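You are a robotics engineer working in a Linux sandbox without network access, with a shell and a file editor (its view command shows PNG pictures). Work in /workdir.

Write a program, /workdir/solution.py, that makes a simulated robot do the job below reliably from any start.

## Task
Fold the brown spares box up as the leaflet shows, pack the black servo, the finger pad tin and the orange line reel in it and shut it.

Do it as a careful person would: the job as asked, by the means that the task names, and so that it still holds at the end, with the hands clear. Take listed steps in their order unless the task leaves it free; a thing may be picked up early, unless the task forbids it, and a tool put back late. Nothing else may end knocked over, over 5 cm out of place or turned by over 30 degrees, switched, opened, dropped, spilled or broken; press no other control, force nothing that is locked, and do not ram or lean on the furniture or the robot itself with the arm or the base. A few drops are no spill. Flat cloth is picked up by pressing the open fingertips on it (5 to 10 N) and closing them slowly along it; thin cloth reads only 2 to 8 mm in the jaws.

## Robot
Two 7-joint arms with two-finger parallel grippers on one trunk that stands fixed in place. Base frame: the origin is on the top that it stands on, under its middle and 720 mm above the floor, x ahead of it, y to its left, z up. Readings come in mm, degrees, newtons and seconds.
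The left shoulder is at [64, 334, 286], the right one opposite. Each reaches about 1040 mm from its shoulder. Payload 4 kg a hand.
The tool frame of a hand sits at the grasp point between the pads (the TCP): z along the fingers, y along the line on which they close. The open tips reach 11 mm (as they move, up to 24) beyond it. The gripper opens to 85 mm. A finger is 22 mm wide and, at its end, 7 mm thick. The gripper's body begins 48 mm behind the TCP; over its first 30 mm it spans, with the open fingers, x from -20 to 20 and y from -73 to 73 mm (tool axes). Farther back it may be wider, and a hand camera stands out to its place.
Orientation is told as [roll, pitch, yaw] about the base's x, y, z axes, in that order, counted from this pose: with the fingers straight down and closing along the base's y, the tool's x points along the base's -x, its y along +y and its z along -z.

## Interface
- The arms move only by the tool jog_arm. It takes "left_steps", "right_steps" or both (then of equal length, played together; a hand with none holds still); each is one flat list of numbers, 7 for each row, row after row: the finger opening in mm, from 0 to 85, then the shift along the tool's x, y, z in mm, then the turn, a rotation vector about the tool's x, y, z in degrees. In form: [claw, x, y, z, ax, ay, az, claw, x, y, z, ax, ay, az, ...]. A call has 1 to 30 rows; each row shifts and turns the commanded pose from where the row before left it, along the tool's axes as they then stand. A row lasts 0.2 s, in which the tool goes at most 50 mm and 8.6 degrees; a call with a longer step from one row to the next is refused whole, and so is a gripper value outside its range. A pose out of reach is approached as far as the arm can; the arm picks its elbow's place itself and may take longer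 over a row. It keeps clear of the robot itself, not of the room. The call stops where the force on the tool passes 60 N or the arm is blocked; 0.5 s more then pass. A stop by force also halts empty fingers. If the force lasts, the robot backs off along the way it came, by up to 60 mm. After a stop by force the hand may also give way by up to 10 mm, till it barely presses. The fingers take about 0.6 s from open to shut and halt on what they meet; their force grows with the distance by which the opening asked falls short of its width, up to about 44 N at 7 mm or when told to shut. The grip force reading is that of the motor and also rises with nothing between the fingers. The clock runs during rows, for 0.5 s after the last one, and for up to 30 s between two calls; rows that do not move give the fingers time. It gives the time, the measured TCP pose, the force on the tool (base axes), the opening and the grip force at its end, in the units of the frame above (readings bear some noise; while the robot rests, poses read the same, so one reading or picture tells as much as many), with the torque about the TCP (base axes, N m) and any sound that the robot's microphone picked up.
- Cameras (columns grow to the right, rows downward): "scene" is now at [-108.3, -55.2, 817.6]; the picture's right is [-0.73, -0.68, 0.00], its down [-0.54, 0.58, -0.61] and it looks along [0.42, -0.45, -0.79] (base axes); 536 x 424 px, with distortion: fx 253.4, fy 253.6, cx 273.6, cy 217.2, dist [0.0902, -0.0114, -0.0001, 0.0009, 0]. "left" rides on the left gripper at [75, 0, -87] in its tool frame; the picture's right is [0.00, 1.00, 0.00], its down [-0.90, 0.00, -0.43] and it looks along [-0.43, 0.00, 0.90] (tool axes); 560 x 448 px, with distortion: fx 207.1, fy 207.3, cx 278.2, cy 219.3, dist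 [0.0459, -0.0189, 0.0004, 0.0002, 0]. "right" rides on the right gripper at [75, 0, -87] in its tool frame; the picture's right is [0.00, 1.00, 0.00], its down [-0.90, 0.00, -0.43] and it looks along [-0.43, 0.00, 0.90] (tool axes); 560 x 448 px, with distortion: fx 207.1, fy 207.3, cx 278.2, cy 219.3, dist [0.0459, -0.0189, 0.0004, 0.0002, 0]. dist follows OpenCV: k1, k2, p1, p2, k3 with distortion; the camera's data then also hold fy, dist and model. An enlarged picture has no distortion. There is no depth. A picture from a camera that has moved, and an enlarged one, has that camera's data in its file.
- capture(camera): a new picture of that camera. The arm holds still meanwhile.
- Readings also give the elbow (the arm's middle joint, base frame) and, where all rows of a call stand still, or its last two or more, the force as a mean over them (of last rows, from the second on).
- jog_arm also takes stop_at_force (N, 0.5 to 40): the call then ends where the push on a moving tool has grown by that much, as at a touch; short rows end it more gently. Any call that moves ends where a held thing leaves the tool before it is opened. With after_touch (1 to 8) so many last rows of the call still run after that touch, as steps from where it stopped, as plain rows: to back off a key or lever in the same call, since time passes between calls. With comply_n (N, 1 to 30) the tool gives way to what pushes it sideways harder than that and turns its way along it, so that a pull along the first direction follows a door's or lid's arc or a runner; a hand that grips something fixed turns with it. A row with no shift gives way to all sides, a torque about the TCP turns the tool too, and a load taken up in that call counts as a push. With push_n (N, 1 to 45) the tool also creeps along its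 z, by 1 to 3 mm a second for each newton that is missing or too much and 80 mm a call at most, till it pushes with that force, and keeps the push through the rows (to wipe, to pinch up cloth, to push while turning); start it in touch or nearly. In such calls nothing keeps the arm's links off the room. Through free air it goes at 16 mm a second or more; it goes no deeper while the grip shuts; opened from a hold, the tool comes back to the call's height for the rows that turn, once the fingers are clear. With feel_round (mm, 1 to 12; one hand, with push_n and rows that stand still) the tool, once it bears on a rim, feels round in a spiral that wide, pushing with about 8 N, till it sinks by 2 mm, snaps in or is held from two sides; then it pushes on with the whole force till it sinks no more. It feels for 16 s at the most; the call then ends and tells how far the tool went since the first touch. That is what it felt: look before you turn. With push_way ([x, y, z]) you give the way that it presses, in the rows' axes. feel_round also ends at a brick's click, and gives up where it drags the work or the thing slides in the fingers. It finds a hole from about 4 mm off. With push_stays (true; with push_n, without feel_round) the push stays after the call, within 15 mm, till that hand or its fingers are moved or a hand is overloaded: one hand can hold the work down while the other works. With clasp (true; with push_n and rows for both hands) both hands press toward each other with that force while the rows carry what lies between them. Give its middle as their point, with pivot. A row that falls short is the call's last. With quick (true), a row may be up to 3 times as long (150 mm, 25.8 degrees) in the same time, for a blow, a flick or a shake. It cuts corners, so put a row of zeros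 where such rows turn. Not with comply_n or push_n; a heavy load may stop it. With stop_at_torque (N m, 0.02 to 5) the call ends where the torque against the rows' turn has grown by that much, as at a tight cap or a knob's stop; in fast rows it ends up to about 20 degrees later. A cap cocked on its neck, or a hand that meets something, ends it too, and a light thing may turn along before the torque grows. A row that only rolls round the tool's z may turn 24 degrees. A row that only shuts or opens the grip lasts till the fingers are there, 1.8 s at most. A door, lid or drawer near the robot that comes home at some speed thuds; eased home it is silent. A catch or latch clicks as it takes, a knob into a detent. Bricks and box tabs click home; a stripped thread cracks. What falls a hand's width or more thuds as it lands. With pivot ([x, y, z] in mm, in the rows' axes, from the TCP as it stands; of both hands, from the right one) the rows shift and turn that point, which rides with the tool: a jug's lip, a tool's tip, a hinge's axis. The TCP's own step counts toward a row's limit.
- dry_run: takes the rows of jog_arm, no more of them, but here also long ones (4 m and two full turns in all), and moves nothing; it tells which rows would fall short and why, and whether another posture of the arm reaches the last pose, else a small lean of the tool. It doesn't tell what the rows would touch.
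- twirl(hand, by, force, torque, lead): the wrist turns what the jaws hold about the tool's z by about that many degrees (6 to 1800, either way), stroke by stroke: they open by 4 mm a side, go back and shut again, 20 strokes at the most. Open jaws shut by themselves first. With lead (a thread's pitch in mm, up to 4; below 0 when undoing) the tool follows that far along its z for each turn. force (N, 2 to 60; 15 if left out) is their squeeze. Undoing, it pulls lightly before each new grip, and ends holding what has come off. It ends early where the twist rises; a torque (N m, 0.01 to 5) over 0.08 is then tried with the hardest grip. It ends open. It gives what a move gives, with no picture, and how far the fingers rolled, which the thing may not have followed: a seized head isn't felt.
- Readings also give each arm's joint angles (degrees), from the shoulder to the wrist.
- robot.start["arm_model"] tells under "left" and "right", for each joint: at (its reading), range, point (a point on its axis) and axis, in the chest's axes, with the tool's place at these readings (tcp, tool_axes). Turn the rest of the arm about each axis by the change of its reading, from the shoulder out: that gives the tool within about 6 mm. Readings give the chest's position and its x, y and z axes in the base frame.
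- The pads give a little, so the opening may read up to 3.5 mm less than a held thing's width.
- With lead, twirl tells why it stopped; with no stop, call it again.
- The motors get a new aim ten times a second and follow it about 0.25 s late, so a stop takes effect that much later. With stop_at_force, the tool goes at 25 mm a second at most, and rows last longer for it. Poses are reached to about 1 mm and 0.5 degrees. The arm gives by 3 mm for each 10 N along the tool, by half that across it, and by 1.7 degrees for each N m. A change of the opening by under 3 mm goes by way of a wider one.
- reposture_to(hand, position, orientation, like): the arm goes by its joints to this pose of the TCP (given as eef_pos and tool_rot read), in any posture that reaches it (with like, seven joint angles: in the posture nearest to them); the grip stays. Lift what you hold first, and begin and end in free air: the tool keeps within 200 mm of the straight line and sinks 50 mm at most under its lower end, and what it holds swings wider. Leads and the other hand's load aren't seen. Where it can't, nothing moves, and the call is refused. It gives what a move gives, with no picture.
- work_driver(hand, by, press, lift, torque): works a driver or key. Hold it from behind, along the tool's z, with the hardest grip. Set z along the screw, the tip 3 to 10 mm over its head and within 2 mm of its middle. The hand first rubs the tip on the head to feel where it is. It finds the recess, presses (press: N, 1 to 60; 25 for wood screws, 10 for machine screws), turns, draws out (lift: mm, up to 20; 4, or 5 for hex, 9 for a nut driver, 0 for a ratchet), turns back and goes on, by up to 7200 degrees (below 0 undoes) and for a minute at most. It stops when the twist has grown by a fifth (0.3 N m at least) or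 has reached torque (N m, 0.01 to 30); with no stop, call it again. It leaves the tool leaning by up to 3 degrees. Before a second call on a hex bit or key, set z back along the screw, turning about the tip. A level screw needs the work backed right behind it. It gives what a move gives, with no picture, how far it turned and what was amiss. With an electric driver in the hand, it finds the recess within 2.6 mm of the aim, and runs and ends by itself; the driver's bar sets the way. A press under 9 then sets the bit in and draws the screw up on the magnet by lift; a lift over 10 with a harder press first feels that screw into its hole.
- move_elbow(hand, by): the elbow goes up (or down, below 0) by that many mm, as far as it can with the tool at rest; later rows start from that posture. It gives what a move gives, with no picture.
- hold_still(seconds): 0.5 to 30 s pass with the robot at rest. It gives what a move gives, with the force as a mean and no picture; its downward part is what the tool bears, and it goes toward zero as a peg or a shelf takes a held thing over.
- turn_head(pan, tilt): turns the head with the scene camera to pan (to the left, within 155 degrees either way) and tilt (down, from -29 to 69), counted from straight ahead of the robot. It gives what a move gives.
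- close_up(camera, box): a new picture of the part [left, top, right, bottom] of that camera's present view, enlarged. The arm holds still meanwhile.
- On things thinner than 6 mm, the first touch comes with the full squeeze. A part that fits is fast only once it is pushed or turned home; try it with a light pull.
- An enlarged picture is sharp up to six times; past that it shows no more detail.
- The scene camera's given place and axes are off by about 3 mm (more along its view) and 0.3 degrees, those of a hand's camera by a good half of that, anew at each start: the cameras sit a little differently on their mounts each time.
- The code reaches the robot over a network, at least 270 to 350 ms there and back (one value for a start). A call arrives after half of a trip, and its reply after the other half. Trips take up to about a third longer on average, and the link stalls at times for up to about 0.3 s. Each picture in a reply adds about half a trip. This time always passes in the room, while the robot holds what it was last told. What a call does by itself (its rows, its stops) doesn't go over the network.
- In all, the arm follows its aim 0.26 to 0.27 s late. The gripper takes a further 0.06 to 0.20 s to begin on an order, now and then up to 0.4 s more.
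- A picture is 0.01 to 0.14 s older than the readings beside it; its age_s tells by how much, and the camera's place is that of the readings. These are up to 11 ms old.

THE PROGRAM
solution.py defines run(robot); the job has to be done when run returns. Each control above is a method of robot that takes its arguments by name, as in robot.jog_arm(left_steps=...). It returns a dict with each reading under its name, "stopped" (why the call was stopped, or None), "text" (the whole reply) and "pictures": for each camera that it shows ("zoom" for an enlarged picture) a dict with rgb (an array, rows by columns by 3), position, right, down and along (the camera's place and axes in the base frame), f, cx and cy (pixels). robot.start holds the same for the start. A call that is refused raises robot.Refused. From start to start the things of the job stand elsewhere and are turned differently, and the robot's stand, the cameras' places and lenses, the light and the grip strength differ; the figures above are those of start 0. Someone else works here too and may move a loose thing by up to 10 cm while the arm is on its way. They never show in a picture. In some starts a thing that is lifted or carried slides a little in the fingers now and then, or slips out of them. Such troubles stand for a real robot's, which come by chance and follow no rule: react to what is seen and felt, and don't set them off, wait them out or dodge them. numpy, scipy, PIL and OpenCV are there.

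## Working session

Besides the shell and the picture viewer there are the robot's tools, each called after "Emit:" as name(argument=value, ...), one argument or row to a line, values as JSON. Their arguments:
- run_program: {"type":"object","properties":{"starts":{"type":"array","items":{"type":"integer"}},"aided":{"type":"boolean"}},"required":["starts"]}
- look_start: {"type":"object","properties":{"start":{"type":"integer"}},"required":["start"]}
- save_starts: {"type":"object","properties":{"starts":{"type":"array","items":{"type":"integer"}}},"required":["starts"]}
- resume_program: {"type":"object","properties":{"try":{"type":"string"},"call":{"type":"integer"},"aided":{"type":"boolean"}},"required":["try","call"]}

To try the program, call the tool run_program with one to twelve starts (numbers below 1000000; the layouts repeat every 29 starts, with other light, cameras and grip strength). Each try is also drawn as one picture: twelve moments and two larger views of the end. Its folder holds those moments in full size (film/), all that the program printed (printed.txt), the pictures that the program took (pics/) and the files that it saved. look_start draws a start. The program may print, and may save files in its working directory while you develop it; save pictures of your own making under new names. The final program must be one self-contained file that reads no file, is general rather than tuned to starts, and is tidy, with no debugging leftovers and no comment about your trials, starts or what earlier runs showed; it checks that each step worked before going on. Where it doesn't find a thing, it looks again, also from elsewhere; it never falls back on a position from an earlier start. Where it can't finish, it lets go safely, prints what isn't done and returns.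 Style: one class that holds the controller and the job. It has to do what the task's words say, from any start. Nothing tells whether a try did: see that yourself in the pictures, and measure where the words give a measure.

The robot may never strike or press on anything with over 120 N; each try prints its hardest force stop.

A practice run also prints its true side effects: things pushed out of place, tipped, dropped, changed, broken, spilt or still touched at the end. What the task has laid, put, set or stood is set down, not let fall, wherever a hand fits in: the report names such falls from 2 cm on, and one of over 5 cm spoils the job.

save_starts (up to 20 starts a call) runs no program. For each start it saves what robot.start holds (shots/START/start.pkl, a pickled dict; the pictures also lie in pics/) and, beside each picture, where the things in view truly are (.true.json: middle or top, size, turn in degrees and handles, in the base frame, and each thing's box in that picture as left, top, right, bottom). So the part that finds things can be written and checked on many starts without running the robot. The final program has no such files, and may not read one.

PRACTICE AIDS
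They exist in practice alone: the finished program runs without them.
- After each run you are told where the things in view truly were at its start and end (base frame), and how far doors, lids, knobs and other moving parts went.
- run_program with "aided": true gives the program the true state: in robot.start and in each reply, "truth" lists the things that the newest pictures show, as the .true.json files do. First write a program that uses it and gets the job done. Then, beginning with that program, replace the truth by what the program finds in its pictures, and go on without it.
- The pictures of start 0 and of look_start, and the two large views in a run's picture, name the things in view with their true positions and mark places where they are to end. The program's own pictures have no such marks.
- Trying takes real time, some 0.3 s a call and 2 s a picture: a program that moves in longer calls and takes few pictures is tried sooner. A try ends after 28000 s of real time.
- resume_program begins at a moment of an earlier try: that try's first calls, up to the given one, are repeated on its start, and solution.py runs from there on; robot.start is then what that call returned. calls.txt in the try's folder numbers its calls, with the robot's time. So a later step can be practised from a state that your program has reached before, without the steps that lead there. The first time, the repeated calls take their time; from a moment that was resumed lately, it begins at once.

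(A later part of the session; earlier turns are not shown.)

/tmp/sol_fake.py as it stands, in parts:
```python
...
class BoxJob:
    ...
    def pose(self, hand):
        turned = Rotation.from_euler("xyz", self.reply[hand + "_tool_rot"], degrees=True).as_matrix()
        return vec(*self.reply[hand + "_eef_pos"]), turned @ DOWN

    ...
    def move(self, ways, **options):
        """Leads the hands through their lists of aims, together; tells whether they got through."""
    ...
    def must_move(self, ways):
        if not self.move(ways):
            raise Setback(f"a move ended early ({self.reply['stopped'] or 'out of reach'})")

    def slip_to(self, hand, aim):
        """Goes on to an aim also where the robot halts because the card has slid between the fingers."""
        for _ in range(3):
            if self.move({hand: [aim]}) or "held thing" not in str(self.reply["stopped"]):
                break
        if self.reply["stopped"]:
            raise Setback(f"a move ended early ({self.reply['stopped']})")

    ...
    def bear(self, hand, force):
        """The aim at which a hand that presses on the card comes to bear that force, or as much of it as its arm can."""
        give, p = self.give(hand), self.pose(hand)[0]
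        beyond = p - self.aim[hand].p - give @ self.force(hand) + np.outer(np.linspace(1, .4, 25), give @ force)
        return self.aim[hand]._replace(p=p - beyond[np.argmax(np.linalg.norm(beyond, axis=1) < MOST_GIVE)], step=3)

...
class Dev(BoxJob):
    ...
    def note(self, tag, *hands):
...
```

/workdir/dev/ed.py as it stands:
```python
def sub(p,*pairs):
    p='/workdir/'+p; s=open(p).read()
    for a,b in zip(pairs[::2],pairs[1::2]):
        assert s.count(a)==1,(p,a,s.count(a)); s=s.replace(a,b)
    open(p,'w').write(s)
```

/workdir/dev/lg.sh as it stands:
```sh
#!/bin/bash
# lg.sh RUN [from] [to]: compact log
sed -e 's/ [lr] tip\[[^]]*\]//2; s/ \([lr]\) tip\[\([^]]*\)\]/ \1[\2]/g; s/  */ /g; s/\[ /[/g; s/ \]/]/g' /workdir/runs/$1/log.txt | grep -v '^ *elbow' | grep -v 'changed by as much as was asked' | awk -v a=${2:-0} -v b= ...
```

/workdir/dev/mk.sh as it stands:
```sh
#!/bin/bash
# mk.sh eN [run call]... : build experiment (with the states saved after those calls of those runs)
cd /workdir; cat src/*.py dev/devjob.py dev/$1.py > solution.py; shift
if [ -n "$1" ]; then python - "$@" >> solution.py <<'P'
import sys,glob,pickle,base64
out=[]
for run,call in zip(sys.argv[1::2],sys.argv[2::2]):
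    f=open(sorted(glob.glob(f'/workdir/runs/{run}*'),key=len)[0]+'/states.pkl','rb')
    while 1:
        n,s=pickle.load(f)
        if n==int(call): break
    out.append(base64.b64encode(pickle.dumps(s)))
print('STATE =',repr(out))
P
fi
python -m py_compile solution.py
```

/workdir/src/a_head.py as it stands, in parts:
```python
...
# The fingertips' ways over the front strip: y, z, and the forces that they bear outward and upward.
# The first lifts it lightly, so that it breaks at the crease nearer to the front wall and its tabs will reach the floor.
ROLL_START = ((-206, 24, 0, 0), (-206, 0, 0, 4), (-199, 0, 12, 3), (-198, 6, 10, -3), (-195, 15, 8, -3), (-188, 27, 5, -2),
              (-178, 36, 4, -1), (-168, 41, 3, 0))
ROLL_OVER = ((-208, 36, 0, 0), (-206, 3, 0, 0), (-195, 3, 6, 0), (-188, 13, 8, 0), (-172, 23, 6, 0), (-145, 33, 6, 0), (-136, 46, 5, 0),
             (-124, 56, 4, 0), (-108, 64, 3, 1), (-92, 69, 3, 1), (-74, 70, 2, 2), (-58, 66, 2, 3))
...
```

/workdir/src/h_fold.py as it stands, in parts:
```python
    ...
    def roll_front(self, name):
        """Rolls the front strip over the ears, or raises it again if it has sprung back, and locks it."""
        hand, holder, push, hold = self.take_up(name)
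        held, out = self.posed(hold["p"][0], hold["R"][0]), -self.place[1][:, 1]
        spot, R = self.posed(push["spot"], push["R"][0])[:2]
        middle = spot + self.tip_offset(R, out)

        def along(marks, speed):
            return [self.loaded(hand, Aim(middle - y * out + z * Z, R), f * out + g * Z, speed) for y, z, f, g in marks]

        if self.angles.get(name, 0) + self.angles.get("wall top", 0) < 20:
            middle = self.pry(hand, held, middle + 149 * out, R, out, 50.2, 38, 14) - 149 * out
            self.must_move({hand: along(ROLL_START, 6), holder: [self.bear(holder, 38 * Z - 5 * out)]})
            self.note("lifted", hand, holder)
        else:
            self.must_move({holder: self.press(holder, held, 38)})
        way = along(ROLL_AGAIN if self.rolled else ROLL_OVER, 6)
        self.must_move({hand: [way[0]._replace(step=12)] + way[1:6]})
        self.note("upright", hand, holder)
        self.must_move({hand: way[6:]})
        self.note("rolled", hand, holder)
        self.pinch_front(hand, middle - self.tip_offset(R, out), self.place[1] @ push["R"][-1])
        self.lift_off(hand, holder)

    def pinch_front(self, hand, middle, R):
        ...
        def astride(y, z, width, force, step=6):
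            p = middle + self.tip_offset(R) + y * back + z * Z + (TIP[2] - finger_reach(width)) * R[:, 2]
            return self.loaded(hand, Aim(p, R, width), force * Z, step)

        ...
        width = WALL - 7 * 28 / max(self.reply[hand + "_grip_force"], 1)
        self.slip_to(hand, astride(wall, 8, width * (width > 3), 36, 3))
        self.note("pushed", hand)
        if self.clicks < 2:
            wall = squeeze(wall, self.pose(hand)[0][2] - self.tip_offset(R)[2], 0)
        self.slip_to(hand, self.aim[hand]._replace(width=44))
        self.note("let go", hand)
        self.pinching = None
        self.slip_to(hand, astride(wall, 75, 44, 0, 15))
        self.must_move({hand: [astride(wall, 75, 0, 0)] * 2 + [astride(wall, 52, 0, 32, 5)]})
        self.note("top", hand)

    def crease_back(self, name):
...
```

```bash
cd /workdir; python - <<'E'
import sys; sys.path.insert(0,'dev')
from ed import sub
sub('src/a_head.py', '''# The first lifts it lightly, so that it breaks at the crease nearer to the front wall and its tabs will reach the floor.
ROLL_START = ((-206, 24, 0, 0), (-206, 0, 0, 4), (-199, 0, 12, 3), (-198, 6, 10, -3), (-195, 15, 8, -3), (-188, 27, 5, -2),
              (-178, 36, 4, -1), (-168, 41, 3, 0))
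ROLL_OVER = ((-208, 36, 0, 0),''','''# The first lifts the front wall along, so that the strip breaks at the crease nearer to it and its tabs will reach the floor.
ROLL_START = ((-206, 24, 0, 0), (-206, 0, 0, 4), (-199, 0, 10, 3), (-198, 7, 10, 0), (-193.5, 21, 7, 1), (-185.5, 37, 6, 1),
              (-175.5, 51, 6, 2), (-162, 60, 5, 2), (-154, 62, 4, 1))
ROLL_OVER = ((-208, 48, 0, 0),''')
sub('src/h_fold.py','''        self.slip_to(hand, astride(wall, 75, 44, 0, 15))
        self.must_move({hand: [astride(wall, 75, 0, 0)] * 2 + [astride(wall, 52, 0, 32, 5)]})
        self.note("top", hand)
''','''        self.slip_to(hand, astride(wall, 104, 44, 0, 15))
        self.must_move({hand: [astride(wall, 104, 0, 0)] * 3})
        self.move({hand: [astride(wall, 50, 0, 0, 5)]}, stop_at_force=5)
        if self.pose(hand)[0][2] < astride(wall, 58, 0, 0).p[2]:
            self.must_move({hand: [astride(wall, 52, 0, 32, 3)]})
        self.note("top", hand)
''', '''            self.must_move({hand: along(ROLL_START, 6), holder: [self.bear(holder, 38 * Z - 5 * out)]})
            self.note("lifted", hand, holder)
''','''            self.must_move({hand: along(ROLL_START, 6)[:6], holder: [self.bear(holder, 38 * Z - 5 * out)]})
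            self.note("lifted", hand, holder)
            self.must_move({hand: along(ROLL_START, 6)[6:]})
            self.note("lifted", hand, holder)
''')
E
bash dev/mk.sh e21; cp solution.py /tmp/sol_fake.py; cat /tmp/allfake.sh; cat dev/e21.py; rm -f /tmp/fake*/plan.pkl; timeout 500 bash /tmp/allfake.sh "[9,0]" "[22,3]" | tail
```

```text
cd /workdir
SOL=/tmp/sol_fake.py python dev/fake.py "$1" > /tmp/f1.txt 2>&1 &
SOL=/tmp/sol_fake.py python dev/fake.py "$2" > /tmp/f2.txt 2>&1
wait; cat /tmp/f1.txt /tmp/f2.txt | cut -c1-200
MOST_FAILS = 1


def run(robot):
    j = Dev(robot)
    try:
        j.run()
    except Exception:
        print(traceback.format_exc())
    print('END', j.reply['time'], 'cpu', round(time.process_time() - j.cpu), j.done[-1:], j.ang())
    builtins.print('end', j.reply['time'], j.done[-1:], 'setbacks', getattr(j, 'fails', 0))
== 9 end 600.4000000000003 ['lid'] setbacks 0
== 0 end 512.8000000000004 ['lid'] setbacks 0
== 22 end 504.3000000000005 ['lid'] setbacks 0
== 3 end 660.2000000000005 ['lid'] setbacks 0
```

```bash
cd /workdir; bash dev/mk.sh e20
```

```text
(no output)
```

Emit:
run_program(
  starts=[9,0,22,25,3,13,26,1],
  aided=true,
)

```text
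start 9: the program ran to its end; ended at 756 s after 304 calls; force stops 0; side effects: none; picture: runs/065_start9/film.png
truly, at the start (base frame, mm): brown spares box middle [156.0, 147.0, 2.0], turned 4.0 degrees; black servo middle [157.0, -128.0, 10.0], turned 74.0 degrees; brown spares box inside top [156.0, 148.0, 3.0], turned 4.0 degrees; finger pad tin middle [223.0, -304.0, 10.0], turned 34.0 degrees; orange line reel middle [295.0, -130.0, 10.0], turned -84.0 degrees; leaflet middle [506.0, 189.0, 133.0], turned -93.0 degrees; brown spares box right front ear middle [280.0, 32.0, 2.0], turned to -0.0 degrees (shut 90.0, open 0.0); brown spares box right side middle [272.0, 154.0, 2.0], turned to 0.0 degrees (shut 90.0, open 0.0); brown spares box front wall middle [164.0, 26.0, 2.0], turned to -0.0 degrees (shut 90.0, open 0.0); brown spares box wall top middle [166.0, -2.0, 2.0], turned to -0.0 degrees (shut 90.0, open 0.0); brown spares box inner wall middle [167.0, -30.0, 2.0], turned to 0.0 degrees (shut 90.0, open 0.0); brown spares box right back ear middle [264.0, 274.0, 2.0], turned to 0.0 degrees (shut 90.0, open 0.0); brown spares box back wall middle [149.0, 268.0, 2.0], turned to -0.0 degrees (shut 90.0, open 0.0); brown spares box left front ear middle [48.0, 17.0, 2.0], turned to -0.0 degrees (shut 90.0, open 0.0); brown spares box left side middle [40.0, 139.0, 2.0], turned to 0.0 degrees (shut 90.0, open 0.0)
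truly, at the end (base frame, mm): brown spares box middle [401.0, -185.0, 2.0], turned 53.0 degrees; black servo middle [398.0, 564.0, 10.0], turned 87.0 degrees; brown spares box inside top [400.0, -183.0, 3.0], turned 53.0 degrees; finger pad tin middle [311.0, 500.0, 10.0], turned 43.0 degrees; orange line reel middle [188.0, -429.0, 10.0], turned -24.0 degrees; leaflet middle [506.0, 189.0, 133.0], turned -93.0 degrees; brown spares box left front ear middle [439.0, -293.0, 28.0], turned to 85.2 degrees (shut 90.0, open 0.0); brown spares box left side middle [345.0, -259.0, 26.0], turned to 85.4 degrees (shut 90.0, open 0.0); brown spares box inner wall middle [517.0, -271.0, 45.0], turned to 36.2 degrees (shut 90.0, open 0.0); brown spares box wall top middle [518.0, -272.0, 18.0], turned to 44.9 degrees (shut 90.0, open 0.0); brown spares box front wall middle [498.0, -257.0, 8.0], turned to 15.5 degrees (shut 90.0, open 0.0); brown spares box left back ear middle [285.0, -180.0, 28.0], turned to 85.3 degrees (shut 90.0, open 0.0); brown spares box right front ear middle [515.0, -189.0, 28.0], turned to 89.7 degrees (shut 90.0, open 0.0); brown spares box right lid wing middle [273.0, 45.0, 2.0], turned to 0.0 degrees (shut 90.0, open 0.0); brown spares box right side middle [458.0, -110.0, 26.0], turned to 85.5 degrees (shut 90.0, open 0.0); brown spares box back wall middle [305.0, -112.0, 2.0], turned to 0.0 degrees (shut 90.0, open 0.0)
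truly, parts that move: brown spares box right front ear turns from 90 (shut) to 0 (open) degrees: -0 at the start, -78.6 to 158.3 on the way, 89.7 at the end; brown spares box right side turns from 90 (shut) to 0 (open) degrees: 0 at the start, 0 to 161.3 on the way, 85.5 at the end; brown spares box front wall turns from 90 (shut) to 0 (open) degrees: -0 at the start, -0.1 to 90.8 on the way, 15.5 at the end; brown spares box wall top turns from 90 (shut) to 0 (open) degrees: -0 at the start, -0 to 97.2 on the way, 44.9 at the end; brown spares box inner wall turns from 90 (shut) to 0 (open) degrees: 0 at the start, 0 to 82 on the way, 36.2 at the end; brown spares box right back ear turns from 90 (shut) to 0 (open) degrees: 0 at the start, -78.6 to 161.4 on the way, 91.3 at the end; brown spares box back wall turns from 90 (shut) to 0 (open) degrees: -0 at the start, -0.3 to 0.7 on the way, 0 at the end; brown spares box left front ear turns from 90 (shut) to 0 (open) degrees: -0 at the start, -78.5 to 150.8 on the way, 85.2 at the end
end 755.4 ['left back ear'] setbacks 4

start 0: the program ran to its end; ended at 686 s after 291 calls; force stops 0; side effects: none; picture: runs/065_start0/film.png
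truly, at the start (base frame, mm): brown spares box middle [274.0, -395.0, 2.0], turned 76.0 degrees; black servo middle [477.0, -571.0, 10.0], turned -32.0 degrees; brown spares box inside top [272.0, -394.0, 3.0], turned 76.0 degrees; finger pad tin middle [426.0, -644.0, 10.0], turned 170.0 degrees; orange line reel middle [608.0, -422.0, 10.0], turned 155.0 degrees; leaflet middle [529.0, -107.0, 133.0], turned -44.0 degrees; brown spares box left side middle [247.0, -507.0, 2.0], turned to 0.0 degrees (shut 90.0, open 0.0); brown spares box left front ear middle [366.0, -536.0, 2.0], turned to -0.0 degrees (shut 90.0, open 0.0); brown spares box right side middle [301.0, -282.0, 2.0], turned to 0.0 degrees (shut 90.0, open 0.0); brown spares box left back ear middle [130.0, -479.0, 2.0], turned to 0.0 degrees (shut 90.0, open 0.0); brown spares box right front ear middle [420.0, -311.0, 2.0], turned to -0.0 degrees (shut 90.0, open 0.0); brown spares box right back ear middle [184.0, -253.0, 2.0], turned to 0.0 degrees (shut 90.0, open 0.0)
truly, at the end (base frame, mm): brown spares box middle [441.0, -370.0, 2.0], turned 59.0 degrees; brown spares box left side middle [393.0, -448.0, 26.0], turned to 89.5 degrees (shut 90.0, open 0.0); brown spares box left lid wing middle [393.0, -440.0, 29.0], turned to 97.6 degrees (shut 90.0, open 0.0); brown spares box lid middle [434.0, -366.0, 48.0], turned to 94.2 degrees (shut 90.0, open 0.0); brown spares box wall top middle [521.0, -418.0, 51.0], turned to 88.1 degrees (shut 90.0, open 0.0); brown spares box lid flap middle [514.0, -413.0, 25.0], turned to 85.6 degrees (shut 90.0, open 0.0); brown spares box inner wall middle [517.0, -416.0, 27.0], turned to 91.1 degrees (shut 90.0, open 0.0); brown spares box front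 wall middle [524.0, -419.0, 26.0], turned to 89.4 degrees (shut 90.0, open 0.0); brown spares box back wall middle [357.0, -319.0, 26.0], turned to 87.6 degrees (shut 90.0, open 0.0); leaflet middle [529.0, -107.0, 133.0], turned -44.0 degrees
truly, parts that move: brown spares box left side turns from 90 (shut) to 0 (open) degrees: 0 at the start, 0 to 161 on the way, 89.5 at the end; brown spares box left front ear turns from 90 (shut) to 0 (open) degrees: -0 at the start, -77.8 to 155.1 on the way, 89.6 at the end; brown spares box right side turns from 90 (shut) to 0 (open) degrees: 0 at the start, 0 to 160.5 on the way, 89.5 at the end; brown spares box left back ear turns from 90 (shut) to 0 (open) degrees: 0 at the start, -77.8 to 156.2 on the way, 89.5 at the end; brown spares box right front ear turns from 90 (shut) to 0 (open) degrees: -0 at the start, -75.9 to 161.7 on the way, 89.6 at the end; brown spares box right back ear turns from 90 (shut) to 0 (open) degrees: 0 at the start, -75.9 to 156.7 on the way, 89.5 at the end; brown spares box wall top turns from 90 (shut) to 0 (open) degrees: -0 at the start, -0 to 96.8 on the way, 88.1 at the end; brown spares box inner wall turns from 90 (shut) to 0 (open) degrees: 0 at the start, 0 to 108.4 on the way, 91.1 at the end
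end 686.2 ['lid'] setbacks 0

start 22: the program ran to its end; ended at 929 s after 422 calls; force stops 0; side effects: none; picture: runs/065_start22/film.png
truly, at the start (base frame, mm): brown spares box middle [302.0, -366.0, 2.0], turned 64.0 degrees; black servo middle [438.0, -623.0, 10.0], turned 22.0 degrees; brown spares box inside top [300.0, -366.0, 3.0], turned 64.0 degrees; finger pad tin middle [540.0, -514.0, 10.0], turned -79.0 degrees; orange line reel middle [651.0, -454.0, 10.0], turned 101.0 degrees; brown spares box right front ear middle [463.0, -317.0, 2.0], turned to -0.0 degrees (shut 90.0, open 0.0); leaflet middle [569.0, -141.0, 133.0], turned -48.0 degrees; brown spares box wall top middle [436.0, -433.0, 2.0], turned to -0.0 degrees (shut 90.0, open 0.0); brown spares box inner wall middle [460.0, -445.0, 2.0], turned to 0.0 degrees (shut 90.0, open 0.0); brown spares box front wall middle [411.0, -420.0, 2.0], turned to -0.0 degrees (shut 90.0, open 0.0); brown spares box right side middle [354.0, -262.0, 2.0], turned to 0.0 degrees (shut 90.0, open 0.0); brown spares box left front ear middle [360.0, -525.0, 2.0], turned to -0.0 degrees (shut 90.0, open 0.0); brown spares box left side middle [250.0, -470.0, 2.0], turned to 0.0 degrees (shut 90.0, open 0.0); brown spares box right back ear middle [245.0, -209.0, 2.0], turned to 0.0 degrees (shut 90.0, open 0.0); brown spares box back wall middle [193.0, -312.0, 2.0], turned to -0.0 degrees (shut 90.0, open 0.0); tape roll middle [330.0, 259.0, 562.0], turned -45.0 degrees
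truly, at the end (base frame, mm): brown spares box middle [249.0, -373.0, 2.0], turned 9.0 degrees; black servo middle [251.0, -325.0, 13.0], turned 120.0 degrees; brown spares box inside top [248.0, -372.0, 3.0], turned 9.0 degrees; finger pad tin middle [225.0, -389.0, 13.0], turned -40.0 degrees; orange line reel middle [291.0, -378.0, 13.0], turned 50.0 degrees; brown spares box wall top middle [264.0, -466.0, 51.0], turned to 87.6 degrees (shut 90.0, open 0.0); brown spares box back wall middle [230.0, -264.0, 21.0], turned to 53.9 degrees (shut 90.0, open 0.0); brown spares box front wall middle [265.0, -469.0, 26.0], turned to 89.4 degrees (shut 90.0, open 0.0); brown spares box lid middle [235.0, -290.0, 123.0], turned to 62.3 degrees (shut 90.0, open 0.0); brown spares box inner wall middle [263.0, -462.0, 27.0], turned to 91.6 degrees (shut 90.0, open 0.0); brown spares box left back ear middle [171.0, -291.0, 25.0], turned to 88.4 degrees (shut 90.0, open 0.0); brown spares box right back ear middle [296.0, -270.0, 25.0], turned to 88.4 degrees (shut 90.0, open 0.0); brown spares box left lid wing middle [156.0, -321.0, 118.0], turned to 103.5 degrees (shut 90.0, open 0.0); brown spares box lid flap middle [239.0, -313.0, 217.0], turned to -81.2 degrees (shut 90.0, open 0.0); brown spares box right lid wing middle [319.0, -294.0, 118.0], turned to 103.5 degrees (shut 90.0, open 0.0); brown spares box right side middle [338.0, -358.0, 26.0], turned to 91.6 degrees (shut 90.0, open 0.0)
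truly, parts that move: brown spares box right front ear turns from 90 (shut) to 0 (open) degrees: -0 at the start, -77.2 to 150.4 on the way, 89.6 at the end; brown spares box wall top turns from 90 (shut) to 0 (open) degrees: -0 at the start, -0 to 96.1 on the way, 87.6 at the end; brown spares box inner wall turns from 90 (shut) to 0 (open) degrees: 0 at the start, 0 to 108.5 on the way, 91.6 at the end; brown spares box front wall turns from 90 (shut) to 0 (open) degrees: -0 at the start, -0.1 to 90.9 on the way, 89.4 at the end; brown spares box right side turns from 90 (shut) to 0 (open) degrees: 0 at the start, 0 to 160.8 on the way, 91.6 at the end; brown spares box left front ear turns from 90 (shut) to 0 (open) degrees: -0 at the start, -76.1 to 152 on the way, 89.6 at the end; brown spares box left side turns from 90 (shut) to 0 (open) degrees: 0 at the start, 0 to 160.6 on the way, 91.6 at the end; brown spares box right back ear turns from 90 (shut) to 0 (open) degrees: 0 at the start, -77.2 to 151.2 on the way, 88.4 at the end
end 929.3 ['back wall'] setbacks 4.4

start 25: the program ran to its end; ended at 203 s after 62 calls; force stops 4, the hardest at 87 N; side effects: none; picture: runs/065_start25/film.png
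truly, at the start (base frame, mm): brown spares box middle [54.0, -174.0, 2.0], turned -1.0 degrees; black servo middle [-1.0, -428.0, 10.0], turned -11.0 degrees; brown spares box inside top [54.0, -172.0, 3.0], turned -1.0 degrees; finger pad tin middle [203.0, -419.0, 10.0], turned 81.0 degrees; orange line reel middle [311.0, -499.0, 10.0], turned 159.0 degrees; leaflet middle [422.0, -210.0, 133.0], turned -89.0 degrees; tape roll middle [566.0, 200.0, 562.0], turned -90.0 degrees; brown spares box right front ear middle [168.0, -298.0, 2.0], turned to -0.0 degrees (shut 90.0, open 0.0); brown spares box right back ear middle [171.0, -55.0, 2.0], turned to 0.0 degrees (shut 90.0, open 0.0)
truly, at the end (base frame, mm): brown spares box middle [-22.0, -188.0, 2.0], turned -2.0 degrees; black servo middle [71.0, -518.0, 10.0], turned 0.0 degrees; brown spares box inside top [-22.0, -186.0, 3.0], turned -2.0 degrees; finger pad tin middle [220.0, -522.0, 10.0], turned 71.0 degrees; orange line reel middle [319.0, -546.0, 10.0], turned 128.0 degrees; leaflet middle [389.0, -316.0, 133.0], turned -95.0 degrees; brown spares box right front ear middle [90.0, -314.0, 2.0], turned to 0.1 degrees (shut 90.0, open 0.0); brown spares box right lid wing middle [91.0, 49.0, 2.0], turned to 0.0 degrees (shut 90.0, open 0.0); brown spares box inner wall middle [-28.0, -364.0, 2.0], turned to 0.0 degrees (shut 90.0, open 0.0); brown spares box wall top middle [-27.0, -337.0, 2.0], turned to 0.0 degrees (shut 90.0, open 0.0); brown spares box right side middle [94.0, -192.0, 2.0], turned to 0.1 degrees (shut 90.0, open 0.0); brown spares box lid flap middle [-11.0, 161.0, 2.0], turned to 0.0 degrees (shut 90.0, open 0.0); brown spares box front wall middle [-26.0, -309.0, 2.0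], turned to 0.0 degrees (shut 90.0, open 0.0)
truly, parts that move: brown spares box right front ear turns from 90 (shut) to 0 (open) degrees: -0 at the start, -0 to 0.1 on the way, 0.1 at the end; brown spares box right back ear turns from 90 (shut) to 0 (open) degrees: 0 at the start, 0 to 0.1 on the way, 0.1 at the end; brown spares box inner wall turns from 90 (shut) to 0 (open) degrees: 0 at the start, 0 to 0 on the way, 0 at the end; brown spares box wall top turns from 90 (shut) to 0 (open) degrees: -0 at the start, -0 to -0 on the way, 0 at the end; brown spares box front wall turns from 90 (shut) to 0 (open) degrees: -0 at the start, -0 to -0 on the way, 0 at the end; brown spares box left front ear turns from 90 (shut) to 0 (open) degrees: -0 at the start, -0 to -0 on the way, 0 at the end; brown spares box left side turns from 90 (shut) to 0 (open) degrees: 0 at the start, 0 to 0 on the way, 0 at the end; brown spares box right side turns from 90 (shut) to 0 (open) degrees: 0 at the start, 0 to 0.1 on the way, 0.1 at the end
end 202.7 [] setbacks 4

start 3: the program ran to its end; ended at 979 s after 387 calls; force stops 3, the hardest at 72 N; side effects: none; picture: runs/065_start3/film.png
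truly, at the start (base frame, mm): brown spares box middle [233.0, 197.0, 2.0], turned -5.0 degrees; black servo middle [169.0, -198.0, 10.0], turned 165.0 degrees; brown spares box inside top [233.0, 199.0, 3.0], turned -5.0 degrees; finger pad tin middle [261.0, -74.0, 10.0], turned -125.0 degrees; orange line reel middle [399.0, -44.0, 10.0], turned 27.0 degrees; leaflet middle [490.0, 226.0, 133.0], turned -90.0 degrees; brown spares box right lid wing middle [359.0, 428.0, 2.0], turned to 0.0 degrees (shut 90.0, open 0.0); brown spares box right back ear middle [358.0, 308.0, 2.0], turned to 0.0 degrees (shut 90.0, open 0.0); brown spares box right front ear middle [338.0, 65.0, 2.0], turned to -0.0 degrees (shut 90.0, open 0.0); brown spares box right side middle [348.0, 187.0, 2.0], turned to 0.0 degrees (shut 90.0, open 0.0); brown spares box lid middle [253.0, 434.0, 2.0], turned to 0.0 degrees (shut 90.0, open 0.0); brown spares box back wall middle [243.0, 318.0, 2.0], turned to -0.0 degrees (shut 90.0, open 0.0); brown spares box inner wall middle [218.0, 21.0, 2.0], turned to 0.0 degrees (shut 90.0, open 0.0); brown spares box lid flap middle [262.0, 545.0, 2.0], turned to 0.0 degrees (shut 90.0, open 0.0); brown spares box wall top middle [220.0, 49.0, 2.0], turned to -0.0 degrees (shut 90.0, open 0.0); brown spares box front wall middle [223.0, 76.0, 2.0], turned to -0.0 degrees (shut 90.0, open 0.0)
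truly, at the end (base frame, mm): brown spares box middle [363.0, -254.0, 2.0], turned 20.0 degrees; black servo middle [339.0, -203.0, 13.0], turned 117.0 degrees; brown spares box inside top [362.0, -252.0, 3.0], turned 20.0 degrees; finger pad tin middle [334.0, -270.0, 13.0], turned -67.0 degrees; orange line reel middle [397.0, -248.0, 13.0], turned -87.0 degrees; brown spares box wall top middle [395.0, -342.0, 51.0], turned to 88.9 degrees (shut 90.0, open 0.0); brown spares box front wall middle [396.0, -345.0, 26.0], turned to 89.4 degrees (shut 90.0, open 0.0); leaflet middle [490.0, 226.0, 133.0], turned -90.0 degrees; brown spares box inner wall middle [394.0, -338.0, 27.0], turned to 90.2 degrees (shut 90.0, open 0.0); brown spares box left side middle [278.0, -285.0, 26.0], turned to 91.5 degrees (shut 90.0, open 0.0); brown spares box lid flap middle [347.0, -210.0, 227.0], turned to 19.4 degrees (shut 90.0, open 0.0); brown spares box left lid wing middle [259.0, -213.0, 123.0], turned to 99.7 degrees (shut 90.0, open 0.0); brown spares box right side middle [448.0, -223.0, 26.0], turned to 91.6 degrees (shut 90.0, open 0.0); brown spares box lid middle [331.0, -167.0, 126.0], turned to 57.9 degrees (shut 90.0, open 0.0); brown spares box right lid wing middle [415.0, -156.0, 123.0], turned to 101.5 degrees (shut 90.0, open 0.0); brown spares box left back ear middle [271.0, -188.0, 25.0], turned to 88.4 degrees (shut 90.0, open 0.0)
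truly, parts that move: brown spares box right lid wing turns from 90 (shut) to 0 (open) degrees: 0 at the start, 0 to 172 on the way, 101.5 at the end; brown spares box right back ear turns from 90 (shut) to 0 (open) degrees: 0 at the start, -77.7 to 149.4 on the way, 88.4 at the end; brown spares box right front ear turns from 90 (shut) to 0 (open) degrees: -0 at the start, -77.7 to 155.4 on the way, 89.6 at the end; brown spares box right side turns from 90 (shut) to 0 (open) degrees: 0 at the start, -0.1 to 161 on the way, 91.6 at the end; brown spares box lid turns from 90 (shut) to 0 (open) degrees: 0 at the start, -17.7 to 91.8 on the way, 57.9 at the end; brown spares box back wall turns from 90 (shut) to 0 (open) degrees: -0 at the start, -0.3 to 90.5 on the way, 61.7 at the end; brown spares box inner wall turns from 90 (shut) to 0 (open) degrees: 0 at the start, 0 to 110.1 on the way, 90.2 at the end; brown spares box lid flap turns from 90 (shut) to 0 (open) degrees: 0 at the start, -2.5 to 112.6 on the way, 19.4 at the end
end 979.1 ['back wall'] setbacks 4

start 13: the program ran to its end; ended at 996 s after 421 calls; force stops 1, the hardest at 60 N; side effects: none; picture: runs/065_start13/film.png
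truly, at the start (base frame, mm): brown spares box middle [192.0, 140.0, 2.0], turned -19.0 degrees; black servo middle [44.0, -211.0, 10.0], turned -23.0 degrees; brown spares box inside top [193.0, 142.0, 3.0], turned -19.0 degrees; finger pad tin middle [143.0, -237.0, 10.0], turned 167.0 degrees; orange line reel middle [378.0, -135.0, 10.0], turned -105.0 degrees; leaflet middle [509.0, 190.0, 133.0], turned -90.0 degrees; brown spares box right side middle [302.0, 103.0, 2.0], turned to 0.0 degrees (shut 90.0, open 0.0); brown spares box right back ear middle [341.0, 217.0, 2.0], turned to 0.0 degrees (shut 90.0, open 0.0); brown spares box right front ear middle [263.0, -13.0, 2.0], turned to -0.0 degrees (shut 90.0, open 0.0); brown spares box right lid wing middle [371.0, 334.0, 2.0], turned to 0.0 degrees (shut 90.0, open 0.0); brown spares box back wall middle [232.0, 255.0, 2.0], turned to -0.0 degrees (shut 90.0, open 0.0); brown spares box front wall middle [153.0, 26.0, 2.0], turned to -0.0 degrees (shut 90.0, open 0.0); brown spares box wall top middle [144.0, -1.0, 2.0], turned to -0.0 degrees (shut 90.0, open 0.0)
truly, at the end (base frame, mm): brown spares box wall top middle [385.0, -312.0, 51.0], turned to 88.3 degrees (shut 90.0, open 0.0); brown spares box front wall middle [386.0, -315.0, 26.0], turned to 89.4 degrees (shut 90.0, open 0.0); brown spares box lid flap middle [382.0, -304.0, 29.0], turned to 86.6 degrees (shut 90.0, open 0.0); brown spares box inner wall middle [384.0, -308.0, 27.0], turned to 90.9 degrees (shut 90.0, open 0.0); leaflet middle [520.0, 188.0, 133.0], turned -90.0 degrees; brown spares box right side middle [442.0, -194.0, 26.0], turned to 89.3 degrees (shut 90.0, open 0.0); brown spares box lid middle [353.0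, -216.0, 50.0], turned to 93.0 degrees (shut 90.0, open 0.0); brown spares box left lid wing middle [274.0, -246.0, 31.0], turned to 99.0 degrees (shut 90.0, open 0.0); brown spares box left side middle [268.0, -252.0, 26.0], turned to 89.4 degrees (shut 90.0, open 0.0); brown spares box back wall middle [324.0, -130.0, 26.0], turned to 87.5 degrees (shut 90.0, open 0.0)
truly, parts that move: brown spares box right side turns from 90 (shut) to 0 (open) degrees: 0 at the start, 0 to 161.3 on the way, 89.3 at the end; brown spares box right back ear turns from 90 (shut) to 0 (open) degrees: 0 at the start, -78.8 to 154.1 on the way, 89.4 at the end; brown spares box right front ear turns from 90 (shut) to 0 (open) degrees: -0 at the start, -78.8 to 161.3 on the way, 89.6 at the end; brown spares box right lid wing turns from 90 (shut) to 0 (open) degrees: 0 at the start, -0.1 to 172 on the way, 98.7 at the end; brown spares box back wall turns from 90 (shut) to 0 (open) degrees: -0 at the start, -0.3 to 90.5 on the way, 87.5 at the end; brown spares box front wall turns from 90 (shut) to 0 (open) degrees: -0 at the start, -0.1 to 90.8 on the way, 89.4 at the end; brown spares box wall top turns from 90 (shut) to 0 (open) degrees: -0 at the start, -0 to 97.8 on the way, 88.3 at the end; brown spares box inner wall turns from 90 (shut) to 0 (open) degrees: 0 at the start, 0 to 108.8 on the way, 90.9 at the end
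end 995.6 ['lid'] setbacks 3

start 26: the program ran to its end; ended at 724 s after 326 calls; force stops 0; side effects: none; picture: runs/065_start26/film.png
truly, at the start (base frame, mm): brown spares box middle [306.0, -320.0, 2.0], turned 54.0 degrees; black servo middle [420.0, -565.0, 10.0], turned -48.0 degrees; brown spares box inside top [305.0, -319.0, 3.0], turned 54.0 degrees; finger pad tin middle [281.0, -540.0, 10.0], turned -85.0 degrees; orange line reel middle [494.0, -511.0, 10.0], turned 144.0 degrees; leaflet middle [470.0, -71.0, 133.0], turned -45.0 degrees; brown spares box right front ear middle [473.0, -297.0, 2.0], turned to -0.0 degrees (shut 90.0, open 0.0); brown spares box inner wall middle [450.0, -423.0, 2.0], turned to 0.0 degrees (shut 90.0, open 0.0); brown spares box wall top middle [427.0, -407.0, 2.0], turned to -0.0 degrees (shut 90.0, open 0.0); brown spares box front wall middle [405.0, -390.0, 2.0], turned to -0.0 degrees (shut 90.0, open 0.0); brown spares box right side middle [374.0, -225.0, 2.0], turned to 0.0 degrees (shut 90.0, open 0.0); brown spares box left front ear middle [338.0, -485.0, 2.0], turned to -0.0 degrees (shut 90.0, open 0.0); brown spares box left side middle [238.0, -414.0, 2.0], turned to 0.0 degrees (shut 90.0, open 0.0); brown spares box right back ear middle [276.0, -155.0, 2.0], turned to 0.0 degrees (shut 90.0, open 0.0); brown spares box back wall middle [208.0, -249.0, 2.0], turned to -0.0 degrees (shut 90.0, open 0.0); brown spares box left back ear middle [141.0, -343.0, 2.0], turned to 0.0 degrees (shut 90.0, open 0.0)
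truly, at the end (base frame, mm): brown spares box left side middle [392.0, -449.0, 26.0], turned to 89.5 degrees (shut 90.0, open 0.0); leaflet middle [470.0, -71.0, 133.0], turned -45.0 degrees; brown spares box lid middle [433.0, -367.0, 48.0], turned to 94.2 degrees (shut 90.0, open 0.0); brown spares box wall top middle [519.0, -418.0, 51.0], turned to 88.8 degrees (shut 90.0, open 0.0); brown spares box inner wall middle [516.0, -416.0, 27.0], turned to 90.4 degrees (shut 90.0, open 0.0); brown spares box back wall middle [355.0, -320.0, 26.0], turned to 87.6 degrees (shut 90.0, open 0.0)
truly, parts that move: brown spares box right front ear turns from 90 (shut) to 0 (open) degrees: -0 at the start, -76.4 to 145.9 on the way, 89.6 at the end; brown spares box inner wall turns from 90 (shut) to 0 (open) degrees: 0 at the start, 0 to 109.4 on the way, 90.4 at the end; brown spares box wall top turns from 90 (shut) to 0 (open) degrees: -0 at the start, -0 to 97.3 on the way, 88.8 at the end; brown spares box front wall turns from 90 (shut) to 0 (open) degrees: -0 at the start, -0.1 to 91.4 on the way, 89.4 at the end; brown spares box right side turns from 90 (shut) to 0 (open) degrees: 0 at the start, 0 to 160.6 on the way, 89.5 at the end; brown spares box left front ear turns from 90 (shut) to 0 (open) degrees: -0 at the start, -76.8 to 158.8 on the way, 89.6 at the end; brown spares box left side turns from 90 (shut) to 0 (open) degrees: 0 at the start, 0 to 160.8 on the way, 89.5 at the end; brown spares box right back ear turns from 90 (shut) to 0 (open) degrees: 0 at the start, -76.4 to 148.1 on the way, 89.4 at the end
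end 723.5 ['lid'] setbacks 0

start 1: the program ran to its end; ended at 996 s after 467 calls; force stops 0; side effects: none; picture: runs/065_start1/film.png
truly, at the start (base frame, mm): brown spares box middle [182.0, 86.0, 2.0], turned 17.0 degrees; black servo middle [147.0, -233.0, 10.0], turned -152.0 degrees; brown spares box inside top [182.0, 87.0, 3.0], turned 17.0 degrees; finger pad tin middle [56.0, -216.0, 10.0], turned -157.0 degrees; orange line reel middle [272.0, -225.0, 10.0], turned 97.0 degrees; brown spares box right front ear middle [328.0, 1.0, 2.0], turned to -0.0 degrees (shut 90.0, open 0.0); brown spares box inner wall middle [232.0, -84.0, 2.0], turned to 0.0 degrees (shut 90.0, open 0.0); brown spares box wall top middle [225.0, -57.0, 2.0], turned to -0.0 degrees (shut 90.0, open 0.0); brown spares box front wall middle [217.0, -31.0, 2.0], turned to -0.0 degrees (shut 90.0, open 0.0); leaflet middle [523.0, 153.0, 133.0], turned -92.0 degrees; brown spares box right side middle [294.0, 119.0, 2.0], turned to 0.0 degrees (shut 90.0, open 0.0); brown spares box left front ear middle [106.0, -65.0, 2.0], turned to -0.0 degrees (shut 90.0, open 0.0); brown spares box right back ear middle [259.0, 234.0, 2.0], turned to 0.0 degrees (shut 90.0, open 0.0); brown spares box left side middle [71.0, 52.0, 2.0], turned to 0.0 degrees (shut 90.0, open 0.0); brown spares box back wall middle [148.0, 202.0, 2.0], turned to -0.0 degrees (shut 90.0, open 0.0)
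truly, at the end (base frame, mm): brown spares box middle [409.0, -301.0, 2.0], turned 35.0 degrees; black servo middle [378.0, -264.0, 13.0], turned -142.0 degrees; brown spares box inside top [408.0, -299.0, 3.0], turned 35.0 degrees; finger pad tin middle [41.0, -266.0, 10.0], turned -155.0 degrees; orange line reel middle [248.0, -489.0, 10.0], turned 98.0 degrees; leaflet middle [523.0, 153.0, 133.0], turned -92.0 degrees; brown spares box wall top middle [462.0, -378.0, 51.0], turned to 90.1 degrees (shut 90.0, open 0.0); brown spares box front wall middle [464.0, -381.0, 26.0], turned to 89.4 degrees (shut 90.0, open 0.0); brown spares box inner wall middle [460.0, -375.0, 26.0], turned to 89.1 degrees (shut 90.0, open 0.0); brown spares box left side middle [334.0, -353.0, 26.0], turned to 89.8 degrees (shut 90.0, open 0.0); brown spares box right side middle [484.0, -249.0, 26.0], turned to 89.2 degrees (shut 90.0, open 0.0); brown spares box left back ear middle [302.0, -259.0, 26.0], turned to 85.9 degrees (shut 90.0, open 0.0); brown spares box right lid wing middle [341.0, -55.0, 21.0], turned to 98.4 degrees (shut 90.0, open 0.0); brown spares box lid flap middle [216.0, -22.0, 19.0], turned to 57.7 degrees (shut 90.0, open 0.0); brown spares box right back ear middle [409.0, -188.0, 26.0], turned to 89.9 degrees (shut 90.0, open 0.0); brown spares box back wall middle [340.0, -201.0, 2.0], turned to 0.0 degrees (shut 90.0, open 0.0)
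truly, parts that move: brown spares box right front ear turns from 90 (shut) to 0 (open) degrees: -0 at the start, -68.1 to 157.8 on the way, 89.6 at the end; brown spares box inner wall turns from 90 (shut) to 0 (open) degrees: 0 at the start, 0 to 109 on the way, 89.1 at the end; brown spares box wall top turns from 90 (shut) to 0 (open) degrees: -0 at the start, -0 to 97.3 on the way, 90.1 at the end; brown spares box front wall turns from 90 (shut) to 0 (open) degrees: -0 at the start, -0.1 to 91 on the way, 89.4 at the end; brown spares box right side turns from 90 (shut) to 0 (open) degrees: 0 at the start, 0 to 159.7 on the way, 89.2 at the end; brown spares box left front ear turns from 90 (shut) to 0 (open) degrees: -0 at the start, -77.5 to 156.7 on the way, 89.6 at the end; brown spares box right back ear turns from 90 (shut) to 0 (open) degrees: 0 at the start, -73.9 to 159.6 on the way, 89.9 at the end; brown spares box left side turns from 90 (shut) to 0 (open) degrees: 0 at the start, 0 to 160.9 on the way, 89.8 at the end
end 995.4 ['left lid wing'] setbacks 4.4
```

```bash
cd /workdir; for s in 9 0 22 25 3 13 26 1; do echo "== $s"; dev/lg.sh 065_start$s | grep -E "setback|^ in |STOP|KEY" | cut -c1-150; done; for s in 9 0 22 3 13 26 1; do dev/lg.sh 065_start$s | awk '/STEP FW/{f=1} f&&/pried|lifted/{print $0} /rolled/{f=0}' | sed 's/ e\[[^]]*\]//g; s/| box.*//; s/.*\. //' | sed 's/\] F\(\[[^]]*\]\) F\[[^]]*\]/] F\1/' | tr '\n' ' '; echo; done
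```

```text
== 9
176 STOP jog_arm stopped in row 3 (right hand): the held thing left the tool; the commanded pose is now the measured one
 in fold
197 468 . setback: the front wall did not stay folded: | 
 in fold
232 558 . setback: the front wall did not stay folded: | 
 in fold
267 649 . setback: the front wall did not stay folded: | 
 in fold
302 743 . setback: the front wall did not stay folded: | 
Not finished, as too many setbacks. Not folded: front wall, right lid wing, left lid wing, lid flap, back wall, lid. Not packed: black servo, finger p
== 0
138 STOP jog_arm stopped in row 3 (right hand): the held thing left the tool; the commanded pose is now the measured one
== 22
214 STOP jog_arm stopped in row 9 (right hand): the held thing left the tool; the commanded pose is now the measured one
 in check_grip < check_grip < carry_to < carry < carry < pack
214 508 . setback: the black servo is not in the hand: | 
 in carry < carry < pack
298 631 . setback: the black servo did not stay where it was seen: | 
 in fold
382 812 . setback: the lid did not stay folded: | 
 in shut_lid < fold
401 872 . setback: the flap did not go in behind the front wall: | RBE91 BW60 LBE90 RLW108 LLW109 lid64 LF-77 | box [1. -8.] -0.2 
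 in shut_lid < fold
420 923 . setback: the flap did not go in behind the front wall: | RBE91 BW62 LBE90 RLW110 LLW110 lid62 LF-82 | box [2. -4.] -0.5 
Not finished, as too many setbacks. Not folded: lid. Not packed: nothing.
== 25
34 STOP jog_arm stopped in row 6 (left hand): the force on the tool passed its limit at 87 N (the readings are from after the 
 in must_move < bring < bring < take_up < take_up < fold_flap < fold
34 98 . setback: a move ended early (stopped in row 6 (left hand): the force on the tool passed its limit at 87 N (the readings are from after the sto
42 STOP jog_arm stopped in row 6 (left hand): the force on the tool passed its limit at 73 N (the readings are from after the 
 in must_move < bring < bring < take_up < take_up < fold_flap < fold
42 129 . setback: a move ended early (stopped in row 6 (left hand): the force on the tool passed its limit at 73 N (the readings are from after the st
49 STOP jog_arm stopped in row 5 (left hand): the force on the tool passed its limit at 63 N (the readings are from after the 
 in must_move < bring < bring < take_up < take_up < fold_flap < fold
49 166 . setback: a move ended early (stopped in row 5 (left hand): the force on the tool passed its limit at 63 N (the readings are from after the st
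56 STOP jog_arm stopped in row 4 (left hand): the force on the tool passed its limit at 60 N (the readings are from after the 
 in must_move < bring < bring < take_up < take_up < fold_flap < fold
56 184 . setback: a move ended early (stopped in row 4 (left hand): the force on the tool passed its limit at 60 N (the readings are from after the st
Not finished, as too many setbacks. Not folded: right side, left side, right front ear, left front ear, right back ear, left back ear, front wall, rig
== 3
 in fold
345 811 . setback: the lid did not stay folded: | 
358 STOP jog_arm stopped in row 10 (left hand): the force on the tool passed its limit at 68 N (the readings are from after the
 in must_move < shut_lid < fold
358 890 . setback: a move ended early (stopped in row 10 (left hand): the force on the tool passed its limit at 68 N (the readings are from after the 
372 STOP jog_arm stopped in row 9 (left hand): the force on the tool passed its limit at 72 N (the readings are from after the 
 in must_move < shut_lid < fold
372 938 . setback: a move ended early (stopped in row 9 (left hand): the force on the tool passed its limit at 72 N (the readings are from after the s
384 STOP jog_arm stopped in row 9 (left hand): the force on the tool passed its limit at 71 N (the readings are from after the 
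 in must_move < shut_lid < fold
384 971 . setback: a move ended early (stopped in row 9 (left hand): the force on the tool passed its limit at 71 N (the readings are from after the s
Not finished, as too many setbacks. Not folded: lid. Not packed: nothing.
== 13
12 KEY left hand out of reach, approached as far as the arm can row 7 (row 7: the arm would meet the other arm; short by 16.0 mm and 3.0 degrees)
73 STOP jog_arm stopped in row 3 (right hand): the force on the tool passed its limit at 60 N (the readings are from after the
 in must_move < fold_flap < fold
73 176 . setback: a move ended early (stopped in row 3 (right hand): the force on the tool passed its limit at 60 N (the readings are from after the s
96 KEY left hand out of reach, approached as far as the arm can row 11 (row 11: the arm would meet the other arm; short by 20.0 mm and 1.0 degrees)
98 KEY left hand out of reach, approached as far as the arm can row 1 (row 1: the arm would meet the other arm; short by 10.0 mm and 7.0 degrees)
 in must_move < bring < bring < carry < carry < park < clear_way < slide_to
98 251 . setback: a move ended early (out of reach): | 
 in fold
246 588 . setback: the tabs were not heard to click home: | 
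== 26
167 STOP jog_arm stopped in row 3 (right hand): the held thing left the tool; the commanded pose is now the measured one
168 STOP jog_arm stopped in row 3 (right hand): the held thing left the tool; the commanded pose is now the measured one
== 1
 in check_grip < check_grip < carry < carry < park < clear_way < slide_to
25 72 . setback: the finger pad tin is not in the hand: | 
 in carry < carry < pack
277 603 . setback: the finger pad tin did not stay where it was seen: | LLW98 
 in carry < carry < pack
341 736 . setback: the finger pad tin did not stay where it was seen: | 
 in carry < carry < pack
393 844 . setback: the finger pad tin did not stay where it was seen: | 
 in carry < carry < pack
465 991 . setback: the finger pad tin did not stay where it was seen: | 
Not finished, as too many setbacks. Not folded: back wall, lid. Not packed: finger pad tin, orange line reel.
pried: r[-16.2 -200.5 29.2] F[-2 -14 5] | WT17 IW19  lifted: r[-15.8 -196.7 36.] F[-1 -6 0] | FW10 WT15 IW16  -164.9 60.2] F[0 -4 0] | FW17 WT45 IW20  
pried: r[-15.4 -200.5 30.] F[-1 -14 6] | WT18 IW18  lifted: r[-15.5 -196.1 37.] F[-2 -6 1] | WT16 IW15 FW11  60.3] F[0 -4 1] | WT48 IW18 FW17  
pried: r[-1.1 -201.9 29.4] F[0 -17 7] | WT15 IW21  lifted: r[-1.6 -198.5 37.7] F[-1 -8 1] | WT13 IW19 FW10  lifted: r[-1.7 -166.5 62.2] F[2 -3 0] | WT43 IW23 FW16  
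pried: r[13.8 -201.8 28.8] F[-3 -14 6] | IW19 WT16  lifted: r[15.8 -197.5 36.1] F[2 -6 2] | IW16 FW10  lifted: r[15.7 -165.9 60.] F[-1 -3 0] | IW20 WT46 FW16  
pried: r[-14.9 -203.6 28.7] F[0 -16 6] | WT17 IW18  lifted: r[-14.3 -199.8 36.3] F[1 -6 2] | FW11 WT14 IW15  lifted: r[-14.1 -166.8 61.] F[0 -4 0] | FW17 WT46 IW18  
pried: r[-14.8 -200.2 29.5] F[0 -14 5] | IW18 WT18  lifted: r[-14.1 -195.6 36.] F[1 -6 1] | IW15 WT16 FW11  lifted: r[-14.8 -162.3 60.2] F[1 -3 0] | IW18 WT48 FW18  
pried: r[-0.5 -200.3 29.5] F[-2 -15 6] | IW20 WT16  lifted: r[-1.5 -196.2 36.7] F[1 -7 1] | IW18 FW10  lifted: r[-1.2 -163.4 61.9] F[-1 -3 -1] | IW21 WT44 FW18  
```

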